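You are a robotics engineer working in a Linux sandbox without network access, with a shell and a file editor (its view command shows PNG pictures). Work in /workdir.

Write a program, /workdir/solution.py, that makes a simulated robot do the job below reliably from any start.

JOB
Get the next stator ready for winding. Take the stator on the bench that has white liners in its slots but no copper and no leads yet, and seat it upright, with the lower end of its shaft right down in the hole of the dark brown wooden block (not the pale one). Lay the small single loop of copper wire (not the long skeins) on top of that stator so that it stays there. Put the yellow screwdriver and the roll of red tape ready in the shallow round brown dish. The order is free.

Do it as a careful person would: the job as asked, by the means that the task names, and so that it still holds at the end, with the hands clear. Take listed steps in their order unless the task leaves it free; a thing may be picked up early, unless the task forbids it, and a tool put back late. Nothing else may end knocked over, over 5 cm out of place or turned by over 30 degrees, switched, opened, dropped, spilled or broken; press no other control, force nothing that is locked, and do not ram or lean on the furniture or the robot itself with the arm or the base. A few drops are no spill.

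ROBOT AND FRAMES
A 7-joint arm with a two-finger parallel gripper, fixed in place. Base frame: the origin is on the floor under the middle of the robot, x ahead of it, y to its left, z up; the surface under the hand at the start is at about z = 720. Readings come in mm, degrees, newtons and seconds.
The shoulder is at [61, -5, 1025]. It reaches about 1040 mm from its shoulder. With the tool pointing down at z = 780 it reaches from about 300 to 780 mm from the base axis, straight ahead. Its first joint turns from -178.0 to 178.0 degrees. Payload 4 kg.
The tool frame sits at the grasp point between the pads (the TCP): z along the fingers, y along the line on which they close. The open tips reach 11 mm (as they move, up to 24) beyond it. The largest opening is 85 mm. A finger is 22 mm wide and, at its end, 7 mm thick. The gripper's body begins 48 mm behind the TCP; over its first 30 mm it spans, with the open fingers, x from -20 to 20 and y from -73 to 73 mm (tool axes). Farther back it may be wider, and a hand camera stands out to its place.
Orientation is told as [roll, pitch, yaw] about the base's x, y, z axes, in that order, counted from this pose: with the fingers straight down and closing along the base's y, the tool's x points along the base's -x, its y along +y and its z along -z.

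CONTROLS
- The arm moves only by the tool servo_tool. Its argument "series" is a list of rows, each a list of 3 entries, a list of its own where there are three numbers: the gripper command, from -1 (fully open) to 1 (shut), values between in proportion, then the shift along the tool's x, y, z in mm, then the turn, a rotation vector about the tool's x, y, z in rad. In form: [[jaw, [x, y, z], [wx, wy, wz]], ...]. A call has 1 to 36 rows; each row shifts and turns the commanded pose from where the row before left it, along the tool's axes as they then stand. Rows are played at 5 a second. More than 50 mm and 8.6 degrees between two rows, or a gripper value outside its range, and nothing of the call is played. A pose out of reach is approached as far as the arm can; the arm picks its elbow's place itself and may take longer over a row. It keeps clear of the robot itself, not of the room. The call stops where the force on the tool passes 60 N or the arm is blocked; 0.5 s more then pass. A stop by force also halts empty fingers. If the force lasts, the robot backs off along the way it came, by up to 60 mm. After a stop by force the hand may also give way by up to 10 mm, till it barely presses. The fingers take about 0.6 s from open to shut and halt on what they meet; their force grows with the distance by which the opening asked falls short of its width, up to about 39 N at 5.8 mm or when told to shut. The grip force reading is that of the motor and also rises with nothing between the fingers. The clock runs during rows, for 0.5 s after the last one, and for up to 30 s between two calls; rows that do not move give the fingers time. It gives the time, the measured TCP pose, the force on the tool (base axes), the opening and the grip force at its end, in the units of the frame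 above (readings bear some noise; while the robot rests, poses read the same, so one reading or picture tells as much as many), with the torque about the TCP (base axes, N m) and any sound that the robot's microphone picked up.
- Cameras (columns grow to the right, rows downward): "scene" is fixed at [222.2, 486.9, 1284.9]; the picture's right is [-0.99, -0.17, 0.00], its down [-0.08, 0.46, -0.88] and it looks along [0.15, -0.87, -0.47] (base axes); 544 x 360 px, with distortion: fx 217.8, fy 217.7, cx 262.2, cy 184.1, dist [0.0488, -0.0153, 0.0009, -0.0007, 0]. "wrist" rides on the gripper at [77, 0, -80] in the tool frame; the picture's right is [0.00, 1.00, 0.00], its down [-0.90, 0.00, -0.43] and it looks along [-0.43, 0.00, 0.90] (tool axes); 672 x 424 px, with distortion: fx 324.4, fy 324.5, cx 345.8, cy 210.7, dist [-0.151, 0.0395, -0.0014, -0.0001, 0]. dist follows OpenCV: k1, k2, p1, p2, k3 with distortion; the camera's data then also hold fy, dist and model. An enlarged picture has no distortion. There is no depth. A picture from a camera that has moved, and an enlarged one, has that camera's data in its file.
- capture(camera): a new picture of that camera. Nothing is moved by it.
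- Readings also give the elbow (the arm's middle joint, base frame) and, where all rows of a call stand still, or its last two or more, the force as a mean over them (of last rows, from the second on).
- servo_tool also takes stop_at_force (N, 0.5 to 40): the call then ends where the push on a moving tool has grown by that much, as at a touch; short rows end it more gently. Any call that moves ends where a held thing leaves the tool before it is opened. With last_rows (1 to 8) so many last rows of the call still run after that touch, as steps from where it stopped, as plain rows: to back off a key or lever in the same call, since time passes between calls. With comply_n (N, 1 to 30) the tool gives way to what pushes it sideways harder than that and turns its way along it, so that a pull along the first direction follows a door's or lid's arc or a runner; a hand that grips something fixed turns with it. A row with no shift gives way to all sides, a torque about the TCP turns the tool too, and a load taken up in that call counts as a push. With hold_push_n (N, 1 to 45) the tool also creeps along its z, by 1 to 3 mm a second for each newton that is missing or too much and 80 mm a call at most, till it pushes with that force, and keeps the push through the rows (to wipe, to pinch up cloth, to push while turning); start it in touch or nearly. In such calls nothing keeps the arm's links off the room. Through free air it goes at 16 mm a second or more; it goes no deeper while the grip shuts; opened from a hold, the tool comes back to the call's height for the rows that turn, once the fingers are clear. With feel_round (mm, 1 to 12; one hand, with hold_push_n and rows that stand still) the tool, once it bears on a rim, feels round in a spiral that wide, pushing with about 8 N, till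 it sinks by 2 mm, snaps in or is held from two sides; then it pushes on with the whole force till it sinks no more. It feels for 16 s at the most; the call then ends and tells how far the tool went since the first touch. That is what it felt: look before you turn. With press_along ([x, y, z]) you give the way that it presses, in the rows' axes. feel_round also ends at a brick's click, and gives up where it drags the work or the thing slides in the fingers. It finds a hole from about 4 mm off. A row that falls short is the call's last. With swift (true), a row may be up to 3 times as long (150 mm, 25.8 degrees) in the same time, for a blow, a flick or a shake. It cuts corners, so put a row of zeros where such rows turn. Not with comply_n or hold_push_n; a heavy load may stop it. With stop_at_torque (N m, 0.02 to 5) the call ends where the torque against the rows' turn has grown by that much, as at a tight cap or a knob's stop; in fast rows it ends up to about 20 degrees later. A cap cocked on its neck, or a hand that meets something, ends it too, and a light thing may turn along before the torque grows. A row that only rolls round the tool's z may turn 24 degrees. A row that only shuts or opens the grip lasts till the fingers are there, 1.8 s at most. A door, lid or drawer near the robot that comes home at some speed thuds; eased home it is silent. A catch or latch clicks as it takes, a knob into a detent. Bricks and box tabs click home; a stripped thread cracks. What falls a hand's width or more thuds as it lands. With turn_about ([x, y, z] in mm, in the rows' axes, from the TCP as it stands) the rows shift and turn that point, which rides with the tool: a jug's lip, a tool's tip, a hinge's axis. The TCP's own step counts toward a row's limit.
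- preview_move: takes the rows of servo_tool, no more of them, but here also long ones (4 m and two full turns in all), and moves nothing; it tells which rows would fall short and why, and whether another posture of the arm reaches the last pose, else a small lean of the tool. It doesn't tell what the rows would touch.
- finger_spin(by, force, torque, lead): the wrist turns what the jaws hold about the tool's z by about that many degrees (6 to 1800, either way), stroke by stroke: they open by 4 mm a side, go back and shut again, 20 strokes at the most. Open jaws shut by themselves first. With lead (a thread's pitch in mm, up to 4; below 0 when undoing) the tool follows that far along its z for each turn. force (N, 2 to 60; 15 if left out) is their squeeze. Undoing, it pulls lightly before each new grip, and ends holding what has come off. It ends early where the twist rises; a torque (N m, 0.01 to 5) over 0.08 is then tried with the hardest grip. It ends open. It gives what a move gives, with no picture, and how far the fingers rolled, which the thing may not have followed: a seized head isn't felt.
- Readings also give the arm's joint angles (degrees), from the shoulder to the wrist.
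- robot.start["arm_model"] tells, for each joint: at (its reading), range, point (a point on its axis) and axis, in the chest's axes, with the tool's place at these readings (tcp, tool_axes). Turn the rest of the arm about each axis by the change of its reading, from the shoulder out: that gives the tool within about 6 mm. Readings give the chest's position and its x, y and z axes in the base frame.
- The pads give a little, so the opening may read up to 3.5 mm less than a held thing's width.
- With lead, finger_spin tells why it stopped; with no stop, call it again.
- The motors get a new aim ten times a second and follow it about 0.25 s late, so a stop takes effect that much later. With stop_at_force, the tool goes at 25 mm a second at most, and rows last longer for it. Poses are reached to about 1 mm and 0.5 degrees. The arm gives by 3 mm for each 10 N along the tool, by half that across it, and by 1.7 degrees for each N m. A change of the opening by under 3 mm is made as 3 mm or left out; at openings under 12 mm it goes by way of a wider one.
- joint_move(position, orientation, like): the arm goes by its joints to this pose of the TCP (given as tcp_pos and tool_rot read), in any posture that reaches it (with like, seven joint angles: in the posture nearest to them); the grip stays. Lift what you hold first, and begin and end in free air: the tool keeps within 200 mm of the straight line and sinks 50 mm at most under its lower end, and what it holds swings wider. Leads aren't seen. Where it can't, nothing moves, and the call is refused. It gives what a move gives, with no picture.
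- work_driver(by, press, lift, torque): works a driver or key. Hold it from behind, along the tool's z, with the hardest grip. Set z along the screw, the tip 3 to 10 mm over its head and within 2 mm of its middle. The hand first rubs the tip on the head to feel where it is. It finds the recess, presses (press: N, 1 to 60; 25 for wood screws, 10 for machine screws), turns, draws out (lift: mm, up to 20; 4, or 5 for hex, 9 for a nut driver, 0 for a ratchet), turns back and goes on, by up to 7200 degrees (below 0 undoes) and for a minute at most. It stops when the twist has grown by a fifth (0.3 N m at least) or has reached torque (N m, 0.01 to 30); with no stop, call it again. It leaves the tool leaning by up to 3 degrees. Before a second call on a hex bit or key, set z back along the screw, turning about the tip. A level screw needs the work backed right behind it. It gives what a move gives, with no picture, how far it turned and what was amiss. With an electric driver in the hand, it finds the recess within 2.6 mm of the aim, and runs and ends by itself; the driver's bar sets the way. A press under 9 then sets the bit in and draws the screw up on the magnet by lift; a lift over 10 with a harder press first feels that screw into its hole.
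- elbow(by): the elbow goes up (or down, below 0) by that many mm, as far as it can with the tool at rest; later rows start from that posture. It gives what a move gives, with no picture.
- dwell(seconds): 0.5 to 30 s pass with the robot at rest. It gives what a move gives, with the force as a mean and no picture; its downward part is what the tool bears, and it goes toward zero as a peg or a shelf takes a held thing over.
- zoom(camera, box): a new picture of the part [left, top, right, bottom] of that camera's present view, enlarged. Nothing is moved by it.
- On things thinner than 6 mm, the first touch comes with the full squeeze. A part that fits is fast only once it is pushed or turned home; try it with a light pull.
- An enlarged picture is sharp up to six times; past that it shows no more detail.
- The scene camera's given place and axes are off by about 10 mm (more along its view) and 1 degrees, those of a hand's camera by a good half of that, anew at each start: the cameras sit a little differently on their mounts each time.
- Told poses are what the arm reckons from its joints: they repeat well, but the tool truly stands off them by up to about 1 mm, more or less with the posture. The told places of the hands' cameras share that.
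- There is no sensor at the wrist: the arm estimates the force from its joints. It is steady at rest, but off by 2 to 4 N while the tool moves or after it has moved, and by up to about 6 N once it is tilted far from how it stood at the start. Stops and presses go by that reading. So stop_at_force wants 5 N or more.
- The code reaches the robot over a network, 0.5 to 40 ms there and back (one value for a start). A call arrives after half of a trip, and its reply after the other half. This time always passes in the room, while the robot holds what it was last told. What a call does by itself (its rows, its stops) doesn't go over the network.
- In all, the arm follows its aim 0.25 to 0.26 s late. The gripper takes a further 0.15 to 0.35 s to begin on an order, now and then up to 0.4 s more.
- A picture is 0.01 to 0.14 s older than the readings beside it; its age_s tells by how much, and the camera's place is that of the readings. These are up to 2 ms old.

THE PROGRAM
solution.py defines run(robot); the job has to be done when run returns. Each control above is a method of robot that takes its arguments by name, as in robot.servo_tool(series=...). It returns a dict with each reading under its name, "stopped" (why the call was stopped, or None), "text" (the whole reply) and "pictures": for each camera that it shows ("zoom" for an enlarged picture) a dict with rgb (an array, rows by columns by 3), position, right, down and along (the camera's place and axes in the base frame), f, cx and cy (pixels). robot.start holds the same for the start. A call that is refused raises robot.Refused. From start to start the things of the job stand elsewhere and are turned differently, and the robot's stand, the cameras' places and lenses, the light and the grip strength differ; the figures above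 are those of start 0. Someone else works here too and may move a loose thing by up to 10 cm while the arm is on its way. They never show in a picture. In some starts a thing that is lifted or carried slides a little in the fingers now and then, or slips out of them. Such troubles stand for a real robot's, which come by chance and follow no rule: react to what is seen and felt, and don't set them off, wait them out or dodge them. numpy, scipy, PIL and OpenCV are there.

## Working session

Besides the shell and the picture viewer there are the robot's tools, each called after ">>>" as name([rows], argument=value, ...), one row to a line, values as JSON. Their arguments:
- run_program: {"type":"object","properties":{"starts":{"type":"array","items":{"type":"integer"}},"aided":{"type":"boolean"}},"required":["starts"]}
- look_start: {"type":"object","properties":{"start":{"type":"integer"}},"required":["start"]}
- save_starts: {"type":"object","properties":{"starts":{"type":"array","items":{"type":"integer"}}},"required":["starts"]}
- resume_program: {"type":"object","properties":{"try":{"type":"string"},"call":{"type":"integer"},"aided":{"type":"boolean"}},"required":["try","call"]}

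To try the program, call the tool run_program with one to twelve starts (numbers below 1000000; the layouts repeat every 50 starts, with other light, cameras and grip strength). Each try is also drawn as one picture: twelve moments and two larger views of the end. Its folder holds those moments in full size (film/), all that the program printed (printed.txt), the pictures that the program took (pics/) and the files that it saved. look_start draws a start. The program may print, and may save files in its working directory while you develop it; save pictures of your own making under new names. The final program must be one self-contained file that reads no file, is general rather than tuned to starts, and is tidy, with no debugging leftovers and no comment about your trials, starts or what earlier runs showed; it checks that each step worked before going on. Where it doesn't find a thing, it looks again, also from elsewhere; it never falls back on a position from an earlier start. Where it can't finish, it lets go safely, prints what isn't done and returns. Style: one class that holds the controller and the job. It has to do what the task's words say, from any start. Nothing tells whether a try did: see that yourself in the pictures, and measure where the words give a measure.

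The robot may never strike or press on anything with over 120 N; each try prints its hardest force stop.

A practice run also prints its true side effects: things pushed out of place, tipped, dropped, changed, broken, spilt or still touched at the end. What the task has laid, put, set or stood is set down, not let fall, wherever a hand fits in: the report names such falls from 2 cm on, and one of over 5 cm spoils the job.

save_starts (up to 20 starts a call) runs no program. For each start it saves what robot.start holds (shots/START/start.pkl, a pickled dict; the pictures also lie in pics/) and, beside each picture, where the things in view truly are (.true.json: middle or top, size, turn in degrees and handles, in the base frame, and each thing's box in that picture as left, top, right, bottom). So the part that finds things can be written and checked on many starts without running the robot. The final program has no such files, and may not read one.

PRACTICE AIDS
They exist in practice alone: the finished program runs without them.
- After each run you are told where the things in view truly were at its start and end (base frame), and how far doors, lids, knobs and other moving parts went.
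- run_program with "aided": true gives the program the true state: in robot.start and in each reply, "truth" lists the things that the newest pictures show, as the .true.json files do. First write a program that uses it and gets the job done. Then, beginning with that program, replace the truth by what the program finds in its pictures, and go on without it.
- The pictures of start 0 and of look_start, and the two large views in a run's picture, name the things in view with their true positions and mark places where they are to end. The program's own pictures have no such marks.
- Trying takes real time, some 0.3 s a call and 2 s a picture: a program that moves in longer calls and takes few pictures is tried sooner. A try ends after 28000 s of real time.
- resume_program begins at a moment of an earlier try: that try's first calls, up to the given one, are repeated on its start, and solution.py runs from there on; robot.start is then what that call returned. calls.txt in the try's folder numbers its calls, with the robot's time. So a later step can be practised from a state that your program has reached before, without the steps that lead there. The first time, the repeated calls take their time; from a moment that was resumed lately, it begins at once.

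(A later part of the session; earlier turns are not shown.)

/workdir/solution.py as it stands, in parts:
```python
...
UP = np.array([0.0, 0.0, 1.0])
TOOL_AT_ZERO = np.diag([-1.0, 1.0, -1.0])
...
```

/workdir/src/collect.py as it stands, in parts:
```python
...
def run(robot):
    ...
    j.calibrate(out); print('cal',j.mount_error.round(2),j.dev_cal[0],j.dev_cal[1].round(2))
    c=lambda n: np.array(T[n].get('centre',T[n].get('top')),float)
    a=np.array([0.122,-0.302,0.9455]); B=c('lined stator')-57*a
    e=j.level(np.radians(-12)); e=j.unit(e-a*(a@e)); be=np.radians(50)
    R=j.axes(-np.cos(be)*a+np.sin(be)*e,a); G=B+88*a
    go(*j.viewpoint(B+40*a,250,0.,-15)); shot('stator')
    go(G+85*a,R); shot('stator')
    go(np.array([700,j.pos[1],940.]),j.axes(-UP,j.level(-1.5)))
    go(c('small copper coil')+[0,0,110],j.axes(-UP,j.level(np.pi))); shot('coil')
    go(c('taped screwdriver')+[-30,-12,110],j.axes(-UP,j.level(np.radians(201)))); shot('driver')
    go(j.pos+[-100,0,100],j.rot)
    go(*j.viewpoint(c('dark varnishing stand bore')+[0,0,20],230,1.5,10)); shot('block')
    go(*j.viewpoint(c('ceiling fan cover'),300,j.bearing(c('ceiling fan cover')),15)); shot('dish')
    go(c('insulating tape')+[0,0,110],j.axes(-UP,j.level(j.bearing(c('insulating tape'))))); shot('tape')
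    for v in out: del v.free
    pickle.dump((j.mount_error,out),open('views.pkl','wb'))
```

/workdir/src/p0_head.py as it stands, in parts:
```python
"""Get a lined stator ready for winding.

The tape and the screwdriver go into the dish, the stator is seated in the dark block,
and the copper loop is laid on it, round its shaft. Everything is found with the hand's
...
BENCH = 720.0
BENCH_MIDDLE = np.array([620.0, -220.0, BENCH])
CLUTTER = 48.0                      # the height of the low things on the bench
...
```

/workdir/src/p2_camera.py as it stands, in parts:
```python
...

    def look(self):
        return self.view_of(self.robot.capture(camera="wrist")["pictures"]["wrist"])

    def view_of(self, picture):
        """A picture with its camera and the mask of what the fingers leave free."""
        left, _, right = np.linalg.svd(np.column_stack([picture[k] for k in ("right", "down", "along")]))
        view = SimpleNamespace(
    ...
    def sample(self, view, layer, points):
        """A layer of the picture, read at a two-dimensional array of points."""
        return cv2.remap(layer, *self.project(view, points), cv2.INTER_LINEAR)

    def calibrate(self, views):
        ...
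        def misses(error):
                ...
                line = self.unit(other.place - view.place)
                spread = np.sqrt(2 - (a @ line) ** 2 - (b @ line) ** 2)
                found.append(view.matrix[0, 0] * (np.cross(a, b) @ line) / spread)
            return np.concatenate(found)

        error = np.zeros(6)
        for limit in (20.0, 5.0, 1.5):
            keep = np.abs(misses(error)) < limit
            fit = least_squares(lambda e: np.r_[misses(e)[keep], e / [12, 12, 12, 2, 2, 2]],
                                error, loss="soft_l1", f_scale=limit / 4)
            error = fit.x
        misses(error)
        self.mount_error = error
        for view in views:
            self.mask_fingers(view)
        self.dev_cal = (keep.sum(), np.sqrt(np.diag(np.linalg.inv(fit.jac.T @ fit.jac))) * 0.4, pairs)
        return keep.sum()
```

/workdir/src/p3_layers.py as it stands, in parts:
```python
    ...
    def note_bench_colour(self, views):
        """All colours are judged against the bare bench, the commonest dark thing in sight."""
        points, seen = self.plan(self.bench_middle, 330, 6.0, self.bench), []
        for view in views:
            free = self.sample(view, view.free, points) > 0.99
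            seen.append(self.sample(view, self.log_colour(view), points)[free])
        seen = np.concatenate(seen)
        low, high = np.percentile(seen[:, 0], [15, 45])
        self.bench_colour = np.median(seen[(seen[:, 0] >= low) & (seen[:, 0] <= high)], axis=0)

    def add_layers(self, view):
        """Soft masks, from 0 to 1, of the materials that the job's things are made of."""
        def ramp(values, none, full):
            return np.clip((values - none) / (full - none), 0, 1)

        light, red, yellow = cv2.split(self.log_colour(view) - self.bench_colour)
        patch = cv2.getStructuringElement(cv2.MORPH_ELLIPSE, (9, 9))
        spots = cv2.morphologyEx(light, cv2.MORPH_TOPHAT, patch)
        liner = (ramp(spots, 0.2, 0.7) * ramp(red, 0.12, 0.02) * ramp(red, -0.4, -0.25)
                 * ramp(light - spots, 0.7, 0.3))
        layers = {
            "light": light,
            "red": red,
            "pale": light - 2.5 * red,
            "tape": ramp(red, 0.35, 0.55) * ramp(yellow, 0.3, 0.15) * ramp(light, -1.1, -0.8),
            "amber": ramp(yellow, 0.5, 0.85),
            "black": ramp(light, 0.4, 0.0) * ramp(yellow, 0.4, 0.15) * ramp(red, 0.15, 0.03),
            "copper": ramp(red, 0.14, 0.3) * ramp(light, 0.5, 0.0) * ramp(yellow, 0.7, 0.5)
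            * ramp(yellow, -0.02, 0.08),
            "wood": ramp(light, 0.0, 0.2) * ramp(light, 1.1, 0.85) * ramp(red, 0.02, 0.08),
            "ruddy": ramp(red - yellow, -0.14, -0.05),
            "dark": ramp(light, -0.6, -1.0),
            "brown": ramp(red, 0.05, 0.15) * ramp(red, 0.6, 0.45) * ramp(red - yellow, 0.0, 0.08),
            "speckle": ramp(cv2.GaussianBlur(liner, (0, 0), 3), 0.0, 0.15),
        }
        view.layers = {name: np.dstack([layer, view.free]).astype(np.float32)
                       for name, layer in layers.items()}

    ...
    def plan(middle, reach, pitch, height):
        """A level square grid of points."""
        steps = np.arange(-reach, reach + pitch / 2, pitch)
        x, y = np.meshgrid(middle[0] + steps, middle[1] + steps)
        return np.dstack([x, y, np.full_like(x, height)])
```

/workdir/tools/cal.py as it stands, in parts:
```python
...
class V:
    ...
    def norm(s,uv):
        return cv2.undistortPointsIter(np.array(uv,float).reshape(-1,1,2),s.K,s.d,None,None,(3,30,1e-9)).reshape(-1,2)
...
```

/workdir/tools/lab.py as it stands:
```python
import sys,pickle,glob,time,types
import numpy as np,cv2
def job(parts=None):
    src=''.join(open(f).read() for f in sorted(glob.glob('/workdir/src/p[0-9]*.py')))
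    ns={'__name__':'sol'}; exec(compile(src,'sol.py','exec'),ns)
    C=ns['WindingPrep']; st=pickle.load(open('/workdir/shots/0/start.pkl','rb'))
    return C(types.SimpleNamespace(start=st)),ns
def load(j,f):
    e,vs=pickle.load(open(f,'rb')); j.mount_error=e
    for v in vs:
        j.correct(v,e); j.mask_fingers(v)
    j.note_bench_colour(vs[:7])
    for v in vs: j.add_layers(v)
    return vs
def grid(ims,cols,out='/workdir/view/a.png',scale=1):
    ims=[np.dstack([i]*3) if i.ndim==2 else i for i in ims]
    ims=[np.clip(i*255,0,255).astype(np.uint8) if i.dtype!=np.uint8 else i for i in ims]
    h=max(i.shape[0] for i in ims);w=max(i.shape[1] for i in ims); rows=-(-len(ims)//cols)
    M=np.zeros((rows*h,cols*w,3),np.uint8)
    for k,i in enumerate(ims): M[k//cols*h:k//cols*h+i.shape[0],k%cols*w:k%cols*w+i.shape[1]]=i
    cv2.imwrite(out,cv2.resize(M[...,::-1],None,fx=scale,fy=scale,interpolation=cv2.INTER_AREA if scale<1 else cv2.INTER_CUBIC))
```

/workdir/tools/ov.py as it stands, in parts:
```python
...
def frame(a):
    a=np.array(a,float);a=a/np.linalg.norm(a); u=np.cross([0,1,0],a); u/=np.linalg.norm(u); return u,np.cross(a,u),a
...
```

View /workdir/view/a.png

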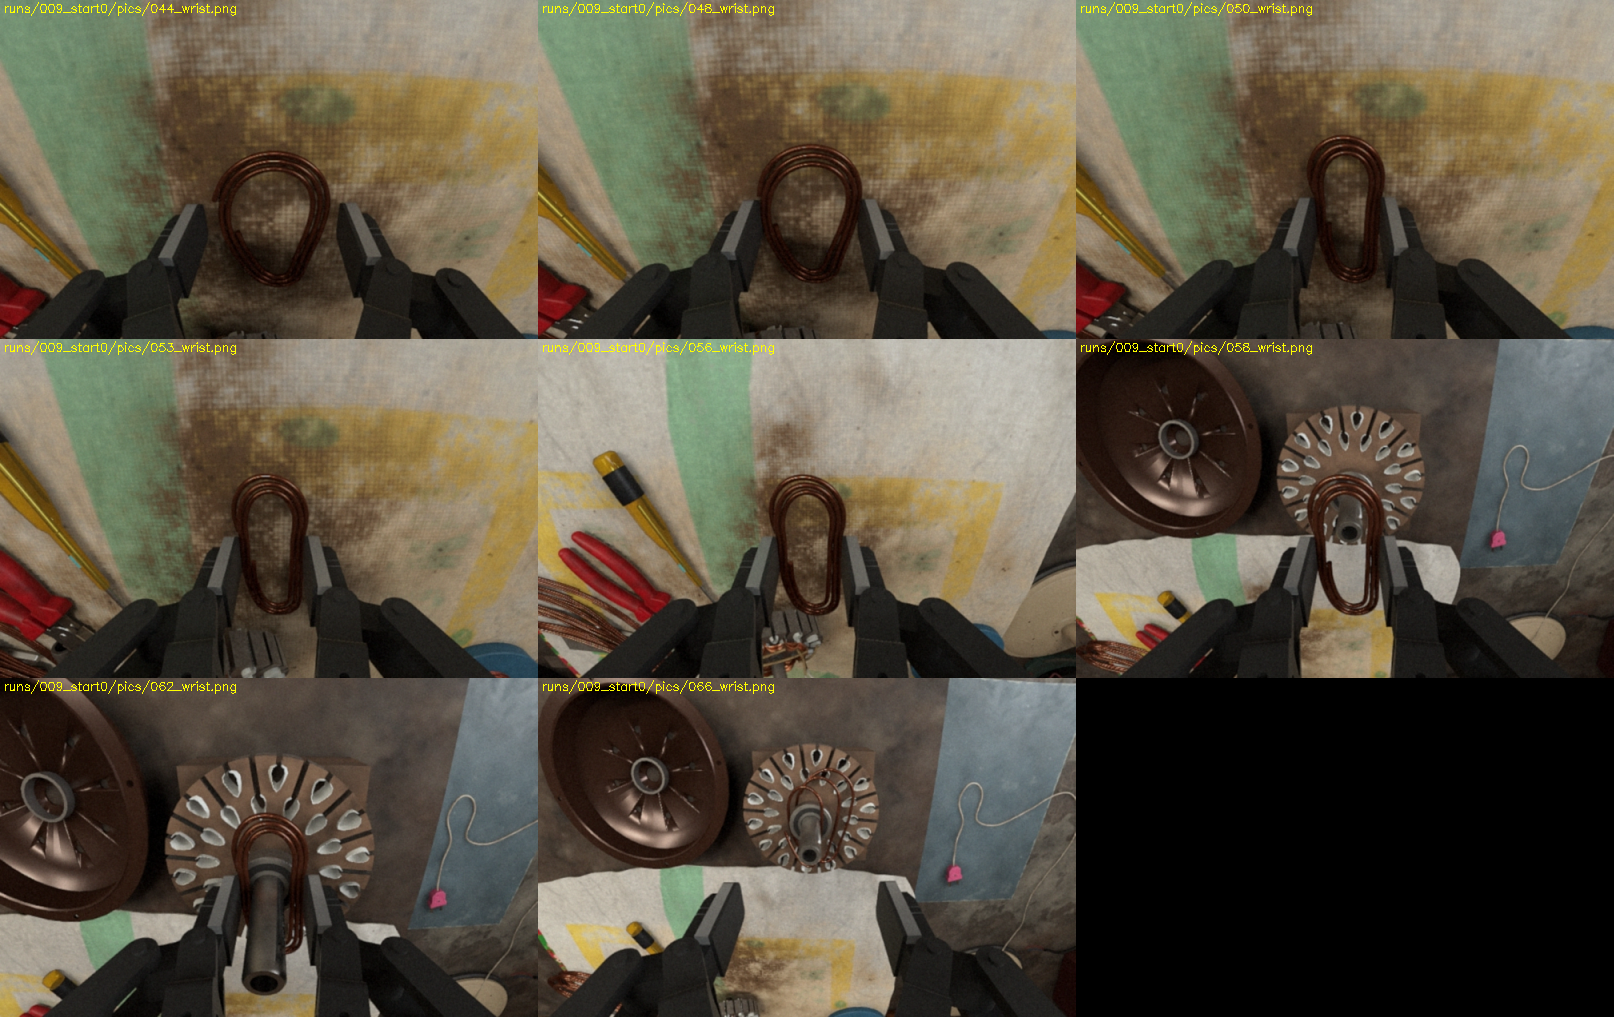

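```bash
cd /workdir; cat > src/p1_motion.py <<'E'

    # ------------------------------------------------------------------ geometry

    @staticmethod
    def unit(v):
        v = np.asarray(v, float)
        return v / np.linalg.norm(v, axis=-1, keepdims=True)

    @staticmethod
    def level(angle):
        """The level unit vector with this bearing (degrees)."""
        return np.array([np.cos(np.radians(angle)), np.sin(np.radians(angle)), 0.0])

    @staticmethod
    def bearing(v):
        return np.degrees(np.arctan2(v[1], v[0]))

    @staticmethod
    def apart(a, b):
        """The distance of two points in plan."""
        return np.hypot(a[..., 0] - b[..., 0], a[..., 1] - b[..., 1])

    @staticmethod
    def turned(axis, angle):
        return Rotation.from_euler(axis, angle, degrees=True).as_matrix()

    @classmethod
    def swing(cls, a, b):
        """The shortest rotation that takes unit vector a to unit vector b."""
        normal = np.cross(a, b)
        size = np.linalg.norm(normal)
        return Rotation.from_rotvec(normal * np.arctan2(size, a @ b) / max(size, 1e-9))

    @classmethod
    def pointing(cls, heading, lean=0.0):
        """The tool's axes with the camera's side at this heading and the fingers leaning to it."""
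        return cls.turned("z", heading + 180) @ TOOL_AT_ZERO @ cls.turned("y", lean)

    @staticmethod
    def tip_reach(opening):
        """How far the fingertips stand beyond the TCP at this opening."""
        return np.interp(opening, [0, 15, 30, 40, 50, 62, 75, 85],
                         [24.0, 24.3, 23.6, 22.6, 21.0, 18.5, 14.8, 11.0])

    def viewpoint(self, target, distance, heading, slant):
        """The pose whose camera looks at target, slanting from upright towards the fingers."""
        rot = self.pointing(heading, np.degrees(np.arcsin(-self.lens_along[0])) - slant)
        return target - rot @ (self.lens_place + distance * self.lens_along), rot

    # ------------------------------------------------------------------ motion

    def read(self, reply):
        self.reply = reply
        self.pos = np.array(reply["tcp_pos"], float)
        self.rot = self.turned("xyz", reply["tool_rot"]) @ TOOL_AT_ZERO
        self.opening = reply["opening"]
        return reply

    def split(self, pos, rot, near):
        """The tool's lean from upright (rad), its heading and the last joint's roll (degrees)."""
        lean = self.swing(-UP, rot[:, 2])
        roll = self.bearing(lean.inv().apply(rot[:, 0])) - self.bearing(pos)
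        roll = near + (roll - near + 180) % 360 - 180
        return lean.as_rotvec(), roll + self.bearing(pos), roll

    def line(self, start, end, step=45.0, turn=7.0):
        """Poses along a straight line, rolling the way round that the last joint allows."""
        lean0, heading0, roll = self.split(*start, self.reply["joint angles"][6])
        lean1, heading1, _ = self.split(*end, np.clip(roll, -15, 15))
        angle = np.hypot(np.degrees(np.linalg.norm(lean1 - lean0)), heading1 - heading0)
        count = int(np.ceil(max(np.linalg.norm(end[0] - start[0]) / step, angle / turn, 1)))
        return [(start[0] + share * (end[0] - start[0]),
                 Rotation.from_rotvec(lean0 + share * (lean1 - lean0)).as_matrix()
                 @ self.pointing(heading0 + share * (heading1 - heading0)))
                for share in np.arange(1, count + 1) / count]

    def move(self, pos, rot=None, step=45.0, touch=None):
        """Go straight to a pose. Gives the reason where the robot stopped short, else None."""
        poses = [(self.pos, self.rot)]
        poses += self.line(poses[0], (pos, self.rot if rot is None else rot), step)
        rows = [[self.jaw, (rot0.T @ (pos1 - pos0)).tolist(),
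                 Rotation.from_matrix(rot0.T @ rot1).as_rotvec().tolist()]
                for (pos0, rot0), (pos1, rot1) in zip(poses, poses[1:])]
        options = {} if touch is None else {"stop_at_force": touch}
        for first in range(0, len(rows), 36):
            if self.read(self.robot.servo_tool(series=rows[first:first + 36], **options))["stopped"]:
                break
        return self.reply["stopped"]

    def go(self, pos, rot=None, step=45.0):
        """A move through free air, which has to arrive."""
        stopped = self.move(pos, rot, step)
        if not stopped and np.linalg.norm(self.pos - pos) > 3:
            stopped = self.move(pos, rot, step)
        if stopped or np.linalg.norm(self.pos - pos) > 15:
            raise RuntimeError(stopped or "a place was out of reach")

    def grip(self, opening):
        self.jaw = float(np.clip(1 - opening / 42.5, -1, 1))
        self.read(self.robot.servo_tool(series=[[self.jaw, [0, 0, 0], [0, 0, 0]]] * 2))

    # ------------------------------------------------------------------ reach and room

    def stretch(self, pos, rot):
        """The distance from the shoulder to the wrist."""
        return np.linalg.norm(pos - self.hand_length * rot[:, 2] - self.shoulder)

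    def gaps(self, points, but=None):
        """How far each point is from the nearest tall thing, taken as upright cylinders."""
        gaps = np.full(len(points), 100.0)
        for name, thing in self.things.items():
            for radius, top in self.shapes[name].bulk if name != but else ():
                gaps = np.minimum(gaps, np.maximum(self.apart(points, thing.place) - radius,
                                                   points[:, 2] - thing.place[2] - top))
        return gaps

    def hand_points(self, pos, rot):
        """Outer points of the fingers, the gripper's body, the camera and what is held."""
        half = self.opening / 2
        points = np.array([[x, side * y, z] for side in (-1, 1) for x, y, z in (
            (0, half + 8, self.tip_reach(self.opening)), (0, half + 32, -45), (38, 35, -85),
            (-38, 35, -85), (-45, 30, -150), (100, 45, -75), (60, 45, -60))])
        if self.held:
            outline = self.shapes[self.held.name].outline
            points = np.r_[points, self.held.place + outline @ self.held.rot.T]
        return pos + points @ rot.T

    def awkwardness(self, pos, rot, but=None):
        """A cost for a pose: hard to reach, close to something, or a long way round to turn to."""
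        stretches = [self.stretch(pos + lift * UP, rot) for lift in (0, 60)]
        _, now, roll = self.split(self.pos, self.rot, self.reply["joint angles"][6])
        _, heading, roll = self.split(pos, rot, np.clip(roll, -15, 15))
        return (4 * max(0, max(stretches) - 690) + 4 * max(0, 290 - min(stretches))
                + 8 * max(0, 25 - self.gaps(self.hand_points(pos, rot), but).min())
                + 0.1 * abs(heading - now) + 0.8 * max(0, abs(roll) - 140))

    def travel(self, pos, rot, step=45.0):
        """Go to a pose as low as is safe: up, across over whatever is in the way, and down."""
        for height in np.arange(min(self.pos[2], pos[2]), 1000, 12):
            ends = [(p + max(0, height - p[2]) * UP, r) for p, r in ((self.pos, self.rot), (pos, rot))]
            points = np.concatenate([self.hand_points(*pose) for pose in self.line(*ends, 25, 12)])
            if points[:, 2].min() > BENCH + CLUTTER + 8 and self.gaps(points).min() > 12:
                break
        for pose in ends + [(pos, rot)]:
            if np.linalg.norm(pose[0] - self.pos) > 1.5 or np.abs(pose[1] - self.rot).max() > 0.01:
                self.go(*pose, step)
E
python3 - <<'E'
s=open('/workdir/src/p2_camera.py').read()
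s=s.replace('''    def look(self):
        return self.view_of(self.robot.capture(camera="wrist")["pictures"]["wrist"])
''','''    def look(self):
        view = self.view_of(self.robot.capture(camera="wrist")["pictures"]["wrist"])
        if self.bench_colour is not None:
            self.add_layers(view)
        return view
''')
s=s.replace("        self.dev_cal = (keep.sum(), np.sqrt(np.diag(np.linalg.inv(fit.jac.T @ fit.jac))) * 0.4, pairs)\n","")
s=s.replace('''            fit = least_squares(lambda e: np.r_[misses(e)[keep], e / [12, 12, 12, 2, 2, 2]],
                                error, loss="soft_l1", f_scale=limit / 4)
            error = fit.x
''','''            error = least_squares(lambda e: np.r_[misses(e)[keep], e / [12, 12, 12, 2, 2, 2]],
                                  error, loss="soft_l1", f_scale=limit / 4).x
''')
open('/workdir/src/p2_camera.py','w').write(s)
s=open('/workdir/src/p3_layers.py').read()
s=s.replace("self.bench_middle","BENCH_MIDDLE").replace("self.bench)","BENCH)")
s=s.replace('''            "dark":''','''            "blue": ramp(red, -0.35, -0.55) * ramp(yellow, -0.15, -0.3),\n            "dark":''')
s=s.replace('''        patch = cv2.getStructuringElement(cv2.MORPH_ELLIPSE, (9, 9))
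        spots = cv2.morphologyEx(light, cv2.MORPH_TOPHAT, patch)
        liner = (ramp(spots, 0.2, 0.7) * ramp(red, 0.12, 0.02) * ramp(red, -0.4, -0.25)
                 * ramp(light - spots, 0.7, 0.3))
''','''        pale = light - 2.5 * red
        ground = cv2.morphologyEx(pale, cv2.MORPH_OPEN, np.ones((11, 11), np.uint8))
        liner = (ramp(pale - ground, 0.35, 0.9) * ramp(ground, 0.3, -0.1)
                 * ramp(red, 0.12, 0.02) * ramp(red, -0.4, -0.25))
''').replace('"pale": light - 2.5 * red','"pale": pale').replace("(0, 0), 3), 0.0, 0.15)","(0, 0), 4), 0.0, 0.2)")
open('/workdir/src/p3_layers.py','w').write(s)
E
cat > src/p4_shapes.py <<'E'

    # ------------------------------------------------------------------ the things' shapes

    @staticmethod
    def egg(length, width, z, taper=0.0, count=48):
        """An oval outline from its half sizes, narrower towards +x by taper."""
        t = (np.arange(count) + 0.5) * 2 * np.pi / count
        return np.column_stack([length * np.cos(t), np.sin(t) * (width - taper * np.cos(t)),
                                np.full(count, z)])

    @classmethod
    def rings(cls, radii, z, count=48):
        """Circles about the z axis, ordered by bearing."""
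        return np.stack([cls.egg(r, r, z, 0, count) for r in radii], 1).reshape(-1, 3)

    @classmethod
    def square(cls, half):
        circle = cls.rings([1.0], 0)
        return half * circle / np.abs(circle).max(1, keepdims=True)

    @staticmethod
    def strip(start, end, sides, z=0.0, count=8):
        return np.array([[x, y, z] for x in np.linspace(start, end, count) for y in sides], float)

    @classmethod
    def liners(cls, margin, z):
        """The outlines of a stator's two rings of slot liners."""
        found = []
        for slot in range(28):
            middle, length, width = ((50.5, 6.5, 4.0), (35.4, 6.6, 3.3))[slot % 2]
            outline = cls.egg(length + margin, width + margin, z, -0.45 * (width + margin), 6)
            found.append((outline + [middle, 0, 0]) @ cls.turned("z", slot * 360 / 28))
        return np.concatenate(found)

    @classmethod
    def make_shapes(cls):
        """Each thing's look and size, in its own frame.

        rest: the frame's height over the bench. turns: the bearings worth telling apart.
        patches: (layer, whether it shows there, points).
        edges: (layer, a clear contrast, points on its high side, points on its low side).
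        tilts: how far it may tilt about x and y. outline: its lowest and outermost points.
        bulk: the cylinders (radius, top) that the hand keeps clear of.
        """
        rings, strip, square = cls.rings, cls.strip, cls.square

        def shape(rest, patches, edges=(), turns=(0,), tilts=(0, 0), outline=None, bulk=()):
            return SimpleNamespace(rest=rest, patches=patches, edges=edges, turns=turns,
                                   tilts=np.array(tilts, float), outline=outline, bulk=bulk)

        def sectors(layer, points, count=4):
            return [(layer, True, part) for part in np.array_split(points, count)]

        def loop(length, width, taper):
            def line(margin):
                return cls.egg(length + margin, width + margin, 0, taper)
            return shape(
                4, sectors("copper", line(0)) + [("copper", False, line(m)) for m in (-10, 11)],
                [("copper", 0.6, line(2), line(6.5)), ("copper", 0.6, line(-2), line(-6.5))],
                turns=range(0, 360, 15), tilts=(8, 8), outline=line(5)[::6] - 4 * UP)

        return {
            "tape": shape(
                19, sectors("tape", rings([23, 27], 0, 24))
                + [("tape", False, rings([5, 12], 0, 12)), ("tape", False, rings([46], -8))],
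                [("tape", 0.6, rings([21.5], 0), rings([17.5], 0)),
                 ("tape", 0.6, rings([29], 0, 24), rings([33], 0, 24))],
                tilts=(12, 12), outline=rings([31], -19, 12)),
            "screwdriver": shape(
                12, [("amber", True, strip(-56, -49, [-4, 0, 4], 4, 4)),
                     ("black", True, strip(-42, -22, [-5, 0, 5], 4)),
                     ("amber", True, strip(-13, 22, [-5, 0, 5], 4)),
                     ("amber", False, strip(-60, 80, [-17, 17], 0, 16))],
                [("amber", 0.6, strip(-14, 16, [-7, 7]), strip(-14, 16, [-12, 12])),
                 ("amber", 0.6, strip(40, 80, [-1, 1], -3), strip(40, 80, [-6, 6], -3)),
                 ("black", 0.6, strip(-42, -22, [-8, 8]), strip(-42, -22, [-13, 13])),
                 ("amber", 0.6, strip(-50, -16, [-6, -2, 2, 6], 8, 2),
                  strip(-45, -21, [-6, -2, 2, 6], 9, 2))],
                turns=range(0, 360, 8), tilts=(0, 12), outline=strip(-62, 132, [0], -11, 5)),
            "loop": loop(36.5, 20.5, 6.8),
            "squeezed loop": loop(40, 14.5, 2.5),
            "block": shape(
                45, [("wood", True, np.r_[square(22), square(48)]), ("ruddy", True, square(35)),
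                     ("dark", True, rings([2, 5], 0, 8))],
                [("light", 0.8, rings([11], 0), rings([8], 0)), ("light", 0.4, square(53), square(57))],
                turns=range(0, 90, 10), bulk=[(78, 0)]),
            "dish": shape(
                40, sectors("brown", rings([75, 85, 95], -4), 2)
                + [("brown", False, rings([110, 116], -6)), ("brown", True, rings([40, 55], -33))],
                [("red", 0.12, rings([98.5], 0, 96), rings([103.5], 0, 96))], bulk=[(101, 0)]),
            "stator": shape(
                38, sectors("speckle", rings([35, 43, 50], 0)) + [("copper", False, rings([25, 35], 0))],
                [("pale", 1.0, cls.liners(0, 0), cls.liners(2.2, -1)),
                 ("light", 0.8, rings([6.4], SHAFT_TOP, 24), rings([4.2], SHAFT_TOP, 24))],
                tilts=(22, 22), outline=np.r_[rings([61], -19, 12), [SHAFT_END * UP]],
                bulk=[(62, 20), (35, SHAFT_TOP)]),
            "wound stator": shape(
                45, sectors("copper", rings([24, 30], 2), 2) + sectors("speckle", rings([42], -5), 2),
                bulk=[(52, 0), (42, 80)]),
            "spool": shape(
                92, sectors("blue", rings([22, 40, 56], 0)) + [("blue", False, rings([68], 0))],
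                bulk=[(61, 0)]),
        }

    # ------------------------------------------------------------------ finding things

    def search(self, name, views, middle, reach, rise=0.0):
        """The likeliest level poses of a thing within reach of middle, from plan views."""
        shape, pitch, plans = self.shapes[name], 2.5, {}
        height = BENCH + shape.rest + rise
        half = int(max(np.linalg.norm(p, axis=1).max() for _, _, p in shape.patches) / pitch) + 2
        inner = np.s_[half:-half, half:-half]
        for layer, _, points in shape.patches:
            if (layer, points[0, 2]) not in plans:
                grid = self.plan(middle, reach + half * pitch, pitch, height + points[0, 2])
                seen = np.array([self.sample(view, view.layers[layer], grid) for view in views])
                plans[layer, points[0, 2]] = (seen.prod(axis=-1).sum(axis=0)
                                              / np.maximum(seen[..., 1].sum(axis=0), 0.5))
        scores = np.ones((len(shape.turns),) + grid[inner].shape[:2], np.float32)
        for score, angle in zip(scores, shape.turns):
            for layer, shows, points in shape.patches:
                kernel = np.zeros((2 * half + 1, 2 * half + 1), np.float32)
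                cells = np.rint(points @ self.turned("z", -angle) / pitch).astype(int) + half
                np.add.at(kernel, (cells[:, 1], cells[:, 0]), 1 / len(points))
                share = cv2.filter2D(plans[layer, points[0, 2]], -1, kernel)[inner]
                score *= share if shows else 1 - share
        best, found = scores.max(axis=0), []
        while len(found) < 3 and best.max() ** (1 / len(shape.patches)) > 0.35:
            row, column = np.unravel_index(best.argmax(), best.shape)
            place = np.r_[grid[inner][row, column, :2], height]
            found.append(SimpleNamespace(
                place=place, rot=self.turned("z", shape.turns[scores[:, row, column].argmax()]),
                patches=best.max() ** (1 / len(shape.patches))))
            best[self.apart(grid[inner], place) < 25] = 0
        return found

    def agreement(self, shape, views, places, rots):
        """For many poses: how well the patches match, and how well the edges do."""
        def seen(layer, points):
            spots = places[:, None] + points.astype(np.float32) @ rots.transpose(0, 2, 1)
            found = np.hstack([self.sample(view, view.layers[layer], spots) for view in views])
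            return found[..., 0], found[..., 1]

        def mean(values, free):
            return (values * free).sum(1) / (free.sum(1) + 0.15 * free.shape[1] / len(views))

        patches, edges = [], []
        for layer, shows, points in shape.patches:
            share = mean(*seen(layer, points))
            patches.append(share if shows else 1 - share)
        for layer, clear, high_side, low_side in shape.edges:
            (high, high_free), (low, low_free) = seen(layer, high_side), seen(layer, low_side)
            edges.append([np.tanh((high - low) / clear), high_free * low_free])
        return np.prod(patches, axis=0) ** (1 / len(patches)), mean(*np.concatenate(edges, axis=-1))

    def fit(self, name, views, guess, shift, turn, tries=300):
        """Improve a pose, within about shift (base axes) and turn (degrees, its own axes)."""
        spread, elite = np.r_[shift, np.radians(turn)], np.zeros((1, 6))
        for stage in range(16):
            count = tries if stage < 3 else 200
            noise = self.random.normal(size=(count, 6)) * spread * 0.6 * 0.76 ** stage
            steps = np.r_[elite, elite[self.random.integers(len(elite), size=count)] + noise]
            places = (guess.place + steps[:, :3]).astype(np.float32)
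            rots = (guess.rot @ Rotation.from_rotvec(steps[:, 3:]).as_matrix()).astype(np.float32)
            patches, edges = self.agreement(self.shapes[name], views, places, rots)
            order = np.argsort(-(edges + 0.3 * patches))
            elite = steps[order[:max(3, 24 - 3 * stage)]]
        best = order[0]
        return SimpleNamespace(name=name, place=places[best].astype(float), edges=edges[best],
                               rot=Rotation.from_matrix(rots[best]).as_matrix(), patches=patches[best])

    def find(self, name, views, middle, reach, rise=0.0):
        """The pose of a thing that lies within reach of middle, so high over the bench, or None."""
        free = rise > 0 or name == "stator"
        shift, turn = [8, 8, 3 * free], np.r_[self.shapes[name].tilts * free, 20]
        found = [self.fit(name, views, guess, shift, turn, 3000 if name == "stator" else 400)
                 for guess in self.search(name, views, middle, reach, rise)]
        found = [thing for thing in found if thing.edges > 0.3 and thing.patches > 0.5]
        return max(found, key=lambda thing: thing.edges + thing.patches, default=None)
E
cat > /tmp/t.py <<'E'
import sys; sys.path.insert(0,'tools')
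from lab import *
np.set_printoptions(precision=1,suppress=True,linewidth=170)
j,ns=job(); M=ns['BENCH_MIDDLE']
TN={'tape':'insulating tape','screwdriver':'taped screwdriver','loop':'small copper coil','block':'dark varnishing stand','dish':'ceiling fan cover','stator':'lined stator'}
close={'tape':13,'screwdriver':10,'loop':9,'block':11,'dish':12,'stator':7}
for s in (1,3,5,6,9,13):
    vs=load(j,'runs/010_start%s/views.pkl'%s); T=vs[-1].truth
    for n in ('spool','wound stator'):
        print(s,n.replace(' ','_'),[(g.place,round(float(g.patches),2)) for g in j.search(n,vs[:7],M,450)])
    for n in TN:
        c=np.array(T[TN[n]]['centre']); out='%d %-11s'%(s,n)
        for V,m,r in ((vs[:7],M,450),([vs[close[n]]],c,130)):
            free=n=='stator'
            for g in j.search(n,V,m,r):
                f=j.fit(n,V,g,[8,8,3*free],np.r_[j.shapes[n].tilts*free,20],3000 if free else 400)
                out+=' %s p%.2f e%.2f'%((f.place-c)[:2],f.patches,f.edges)
            out+=' ||'
        print(out)
E
python3 /tmp/t.py | sort -k2,2 -s
```

```text
1 block       [0.5 0. ] p0.85 e0.72 [63.6 -5.1] p0.58 e0.19 [ 645.5 -250. ] p0.50 e0.16 || [-0.2  0.9] p0.81 e0.69 [63.3  3.2] p0.35 e0.23 [64.  -8.1] p0.33 e0.20 ||
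3 block       [2. 1.] p0.86 e0.72 [65.9  0.8] p0.52 e0.19 [ 657.1 -248.1] p0.49 e0.15 || [1.6 1.4] p0.85 e0.70 [65.3  0.3] p0.31 e0.25 [ 36.6 -62.7] p0.46 e0.10 ||
5 block       [-0.1  0.6] p0.90 e0.73 [ 63.5 -26.8] p0.57 e0.17 [ 63.5 -26.9] p0.57 e0.17 || [-0.1 -0.2] p0.87 e0.69 [58.3 -0.5] p0.58 e0.17 [ 64.4 -17.2] p0.41 e0.17 ||
6 block       [-0.2  0.3] p0.72 e0.65 [  75.4 -851.6] p0.51 e0.17 [ -4.1 -63.4] p0.46 e0.12 || [-0.2  1.1] p0.85 e0.68 [63.3 -0.3] p0.25 e0.24 [ -1.1 -62.6] p0.37 e0.17 ||
9 block       [0.2 0. ] p0.80 e0.69 [655.5 -94.7] p0.49 e0.20 [645. -67.] p0.49 e0.10 || [0.5 0.3] p0.72 e0.67 [64.5 -0.3] p0.22 e0.23 [64.5 -0.4] p0.22 e0.23 ||
13 block       [-0.7  0.7] p0.71 e0.68 [ 657.2 -259.5] p0.49 e0.16 [ 655.  -109.9] p0.42 e0.28 || [-0.4  0.7] p0.82 e0.67 [57.6  0.4] p0.55 e0.17 [-19.1 -63.2] p0.46 e0.17 ||
1 dish        [4.6 1.1] p0.76 e0.46 [-3.7 -1.1] p0.77 e0.33 [-10.4  -8.7] p0.75 e0.34 || [-0.6  0.4] p0.72 e0.77 [-0.7  0.5] p0.72 e0.77 [-0.6  0.4] p0.72 e0.77 ||
3 dish        [5.5 3.1] p0.85 e0.47 [5.6 3.2] p0.85 e0.47 [5.5 3.2] p0.85 e0.47 || [ 0.7 -0.7] p0.79 e0.79 [ 0.7 -0.7] p0.79 e0.79 [ 0.7 -0.7] p0.79 e0.79 ||
5 dish        [ 2.1 -2.9] p0.79 e0.56 [ 2.1 -2.9] p0.79 e0.56 [ 2.1 -2.8] p0.79 e0.56 || [-0.1 -0.5] p0.76 e0.77 [ 5.6 15.2] p0.70 e0.30 [-0.  -0.6] p0.76 e0.77 ||
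6 dish        [ 1.6 -0.7] p0.72 e0.59 [ 1.6 -0.7] p0.72 e0.59 [ -1.  -14.2] p0.65 e0.40 || [-1.   1.3] p0.78 e0.78 [-1.1  1.3] p0.78 e0.78 [-1.   1.3] p0.78 e0.78 ||
9 dish        [-1.4 -1.7] p0.78 e0.50 [-1.4 -1.7] p0.78 e0.50 [-1.4 -1.7] p0.78 e0.50 || [ 0.6 -0.5] p0.78 e0.73 [ 0.6 -0.5] p0.78 e0.73 [ 0.6 -0.5] p0.78 e0.73 ||
13 dish        [ 1.5 -1.1] p0.73 e0.53 [ 1.4 -1.1] p0.73 e0.53 [ 1.4 -1.1] p0.73 e0.53 || [-1.9  0.1] p0.77 e0.77 [-2.   0.1] p0.77 e0.77 [-1.9  0.1] p0.77 e0.77 ||
1 loop        [ 0.9 -0.2] p0.88 e0.75 [  92.4 -388.6] p0.63 e0.20 [ 114.9 -346.7] p0.68 e0.22 || [1.9 0.8] p0.86 e0.77 [-1.9 -0.4] p0.76 e0.31 ||
3 loop        [2.1 0.2] p0.82 e0.63 [ 107.9 -386.1] p0.65 e0.25 [ 122.6 -333.4] p0.66 e0.23 || [2.  0.9] p0.86 e0.79 [-0.7  1. ] p0.69 e0.33 ||
5 loop        [ 1.4 -0.2] p0.85 e0.72 [ 103.2 -380.2] p0.69 e0.20 [  68.  -381.3] p0.66 e0.20 || [1.9 0.4] p0.84 e0.77 [-1.3 -0.1] p0.73 e0.33 ||
6 loop        [0.7 0.1] p0.77 e0.65 [ 100.1 -379.5] p0.71 e0.28 [ 159.1 -258.7] p0.63 e0.14 || [1.2 1.2] p0.86 e0.78 [-12.5   0.7] p0.60 e0.35 ||
9 loop        [1.7 0.8] p0.92 e0.80 [  94.1 -390.2] p0.66 e0.26 [ 149.  -261.7] p0.68 e0.22 || [1.7 0.5] p0.81 e0.78 ||
13 loop        [0.6 0.1] p0.81 e0.69 [ 103.4 -385.2] p0.70 e0.23 [ 352.8 -348.9] p0.66 e0.22 || [1.  0.4] p0.85 e0.77 [146.5 -45.8] p0.52 e0.24 [-2.5  0.3] p0.72 e0.34 ||
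1 screwdriver [-32.6 -11.2] p0.84 e0.54 [-91.8 -36.8] p0.63 e0.31 [319.3  81.7] p0.53 e0.08 || [-31.8 -12.1] p0.89 e0.74 [-92.3 -34.8] p0.67 e0.57 [-23.5  -8.7] p0.32 e0.33 ||
3 screwdriver [-31.7 -13. ] p0.80 e0.46 [-91.1 -36.8] p0.59 e0.27 [277.7 154.3] p0.51 e0.12 || [-30.7 -11.7] p0.87 e0.74 [-92.5 -33. ] p0.64 e0.55 [ -1.8 -10.9] p0.29 e0.25 ||
5 screwdriver [-32.1 -12.1] p0.80 e0.59 [-91.9 -36.8] p0.61 e0.35 [321.8  96.8] p0.51 e0.11 || [-31.6 -12. ] p0.84 e0.72 [-93.  -35.2] p0.58 e0.54 ||
6 screwdriver [-32.8 -12. ] p0.82 e0.57 [-92.6 -36. ] p0.61 e0.34 [309.8 117.8] p0.53 e0.06 || [-31.9 -11.6] p0.84 e0.73 [-92.3 -35.2] p0.61 e0.55 [26.9  4.6] p0.43 e0.17 ||
9 screwdriver [-32.1 -11.7] p0.86 e0.57 [-91.3 -36.1] p0.62 e0.35 [302.6 158.4] p0.57 e0.08 || [-31.4 -12.2] p0.90 e0.75 [-92.5 -35.6] p0.64 e0.57 ||
13 screwdriver [-33.4 -11.9] p0.80 e0.58 [-93.  -36.2] p0.61 e0.34 [305.4 121.2] p0.57 e0.09 || [-32.4 -12.4] p0.86 e0.73 [-93.5 -34. ] p0.62 e0.54 [26.9  4.1] p0.43 e0.15 ||
1 spool [(array([885., 155., 812.]), 0.94), (array([860., 150., 812.]), 0.77), (array([905., 140., 812.]), 0.74)]
3 spool [(array([885. , 152.5, 812. ]), 0.96), (array([910., 150., 812.]), 0.77), (array([860. , 147.5, 812. ]), 0.76)]
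5 spool [(array([885. , 152.5, 812. ]), 0.97), (array([860. , 147.5, 812. ]), 0.76), (array([910. , 152.5, 812. ]), 0.75)]
6 spool [(array([882.5, 230. , 812. ]), 0.77), (array([857.5, 227.5, 812. ]), 0.7), (array([907.5, 230. , 812. ]), 0.66)]
9 spool [(array([885. , 152.5, 812. ]), 0.95), (array([860., 145., 812.]), 0.76), (array([900. , 172.5, 812. ]), 0.73)]
13 spool [(array([887.5, 202.5, 812. ]), 0.95), (array([862.5, 200. , 812. ]), 0.74), (array([880. , 177.5, 812. ]), 0.71)]
1 stator      [-3.3  6. ] p0.91 e0.44 [ 145.8 -273.6] p0.72 e0.12 [ 145.  -301.4] p0.79 e0.10 || [-3.4  5.7] p0.75 e0.61 [-2.9  5.7] p0.75 e0.59 [-4.   5.7] p0.75 e0.63 ||
3 stator      [-2.5  5.9] p0.92 e0.38 [ 141.8 -267.9] p0.78 e0.11 [  97.8 -243.3] p0.78 e0.09 || [-1.   5.4] p0.74 e0.57 [-2.9  5.4] p0.74 e0.61 [-0.9  5.4] p0.74 e0.56 ||
5 stator      [-3.3  6.2] p0.91 e0.39 [-3.3  6.2] p0.91 e0.39 [ 165.4 -303.7] p0.76 e0.07 || [-3.8  5.8] p0.75 e0.60 [-2.2  5.8] p0.75 e0.47 [-3.1  5.7] p0.75 e0.59 ||
6 stator      [-4.1  6.9] p0.91 e0.42 [13.3 21.8] p0.82 e0.10 [-3.7  7. ] p0.91 e0.41 || [-4.2  6.7] p0.75 e0.60 [-4.5  6.7] p0.74 e0.60 [-4.9 16.1] p0.73 e0.20 ||
9 stator      [-4.   7.2] p0.90 e0.46 [ 150.5 -297.7] p0.78 e0.06 [-3.9  7.2] p0.90 e0.46 || [-3.4  6.4] p0.76 e0.60 [-3.6  6.5] p0.76 e0.59 [-2.5  6.3] p0.76 e0.57 ||
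13 stator      [-4.   6.3] p0.90 e0.42 [-3.8  6.4] p0.90 e0.42 [-4.6  6.2] p0.90 e0.42 || [-4.6  6. ] p0.74 e0.61 [-4.4  6.1] p0.74 e0.61 [-4.3  6. ] p0.74 e0.61 ||
1 tape        [0.4 0.3] p0.95 e0.67 [384.1 213.6] p0.69 e0.17 [377.6 208.8] p0.69 e0.18 || [-0.8  0.7] p0.91 e0.81 ||
3 tape        [ 0.1 -0.8] p0.91 e0.70 [228.7 334.2] p0.71 e0.17 [237.1 338.7] p0.69 e0.16 || [-0.9 -1.2] p0.91 e0.81 ||
5 tape        [0.8 0.9] p0.91 e0.56 [435.5 243.3] p0.71 e0.19 [435.5 243.2] p0.71 e0.19 || [ 0.1 -0.1] p0.91 e0.79 ||
6 tape        [0.1 1.4] p0.96 e0.68 [347.7 369.3] p0.68 e0.21 [329.9 360.4] p0.68 e0.22 || [-0.9  0.9] p0.91 e0.80 ||
9 tape        [0.9 0.7] p0.88 e0.67 [173.1 299.6] p0.70 e0.20 [167.  294.9] p0.71 e0.20 || [-0.1  0.6] p0.87 e0.76 ||
13 tape        [-0.2  0.4] p0.82 e0.53 [487.6  91.4] p0.70 e0.23 [487.6  91.4] p0.70 e0.23 || [-1.2  0.5] p0.89 e0.77 ||
1 wound_stator [(array([ 797.5, -282.5,  765. ]), 0.57), (array([ 787.5, -307.5,  765. ]), 0.54), (array([ 815. , -262.5,  765. ]), 0.54)]
3 wound_stator [(array([ 815., -300.,  765.]), 0.61), (array([ 785., -330.,  765.]), 0.61), (array([ 800., -280.,  765.]), 0.6)]
5 wound_stator [(array([ 820. , -297.5,  765. ]), 0.52), (array([ 802.5, -325. ,  765. ]), 0.5), (array([ 840. , -282.5,  765. ]), 0.48)]
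6 wound_stator [(array([ 822.5, -197.5,  765. ]), 0.51), (array([ 842.5, -180. ,  765. ]), 0.5), (array([ 810., -220.,  765.]), 0.5)]
9 wound_stator [(array([ 820., -290.,  765.]), 0.53), (array([ 847.5, -267.5,  765. ]), 0.52), (array([ 805. , -317.5,  765. ]), 0.51)]
13 wound_stator [(array([ 817.5, -247.5,  765. ]), 0.54), (array([ 805., -270.,  765.]), 0.5), (array([ 837.5, -230. ,  765. ]), 0.5)]
```

```bash
cd /workdir; python3 - <<'E'
s=open('/workdir/src/p4_shapes.py').read()
s=s.replace('''                plans[layer, points[0, 2]] = (seen.prod(axis=-1).sum(axis=0)
                                              / np.maximum(seen[..., 1].sum(axis=0), 0.5))
''','''                seen[..., 0] *= seen[..., 1]
                seen = seen.sum(axis=0)
                plans[layer, points[0, 2]] = seen / np.maximum(seen[..., 1:], 1)
''').replace('''                share = cv2.filter2D(plans[layer, points[0, 2]], -1, kernel)[inner]
''','''                total, free = cv2.split(cv2.filter2D(plans[layer, points[0, 2]], -1, kernel)[inner])
                share = np.maximum(total, 0) / (free + 0.15)
''').replace('''                     ("amber", False, strip(-60, 80, [-17, 17], 0, 16))],''','''                     ("amber", False, strip(-82, -68, [-4, 0, 4], 0, 4)),
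                     ("amber", False, strip(-60, 80, [-17, 17], 0, 16))],''')
open('/workdir/src/p4_shapes.py','w').write(s)
E
cat > /tmp/p.py <<'E'
import sys; sys.path.insert(0,'tools')
from lab import *
j,ns=job()
ims=[]
for s in (1,5,9):
  vs=load(j,'runs/010_start%d/views.pkl'%s)
  for z in (755,765,775):
    P=j.plan([830,-120],170,0.8,z)
    def f(n):
        S=np.array([j.sample(v,v.layers[n],P) for v in vs[:7]]); return S.prod(-1).sum(0)/np.maximum(S[...,1].sum(0),.5)
    ims.append(np.dstack([f('copper'),f('speckle'),f('black')]))
grid(ims,3,scale=0.9)
E
python3 /tmp/p.py
```

```text
(no output)
```

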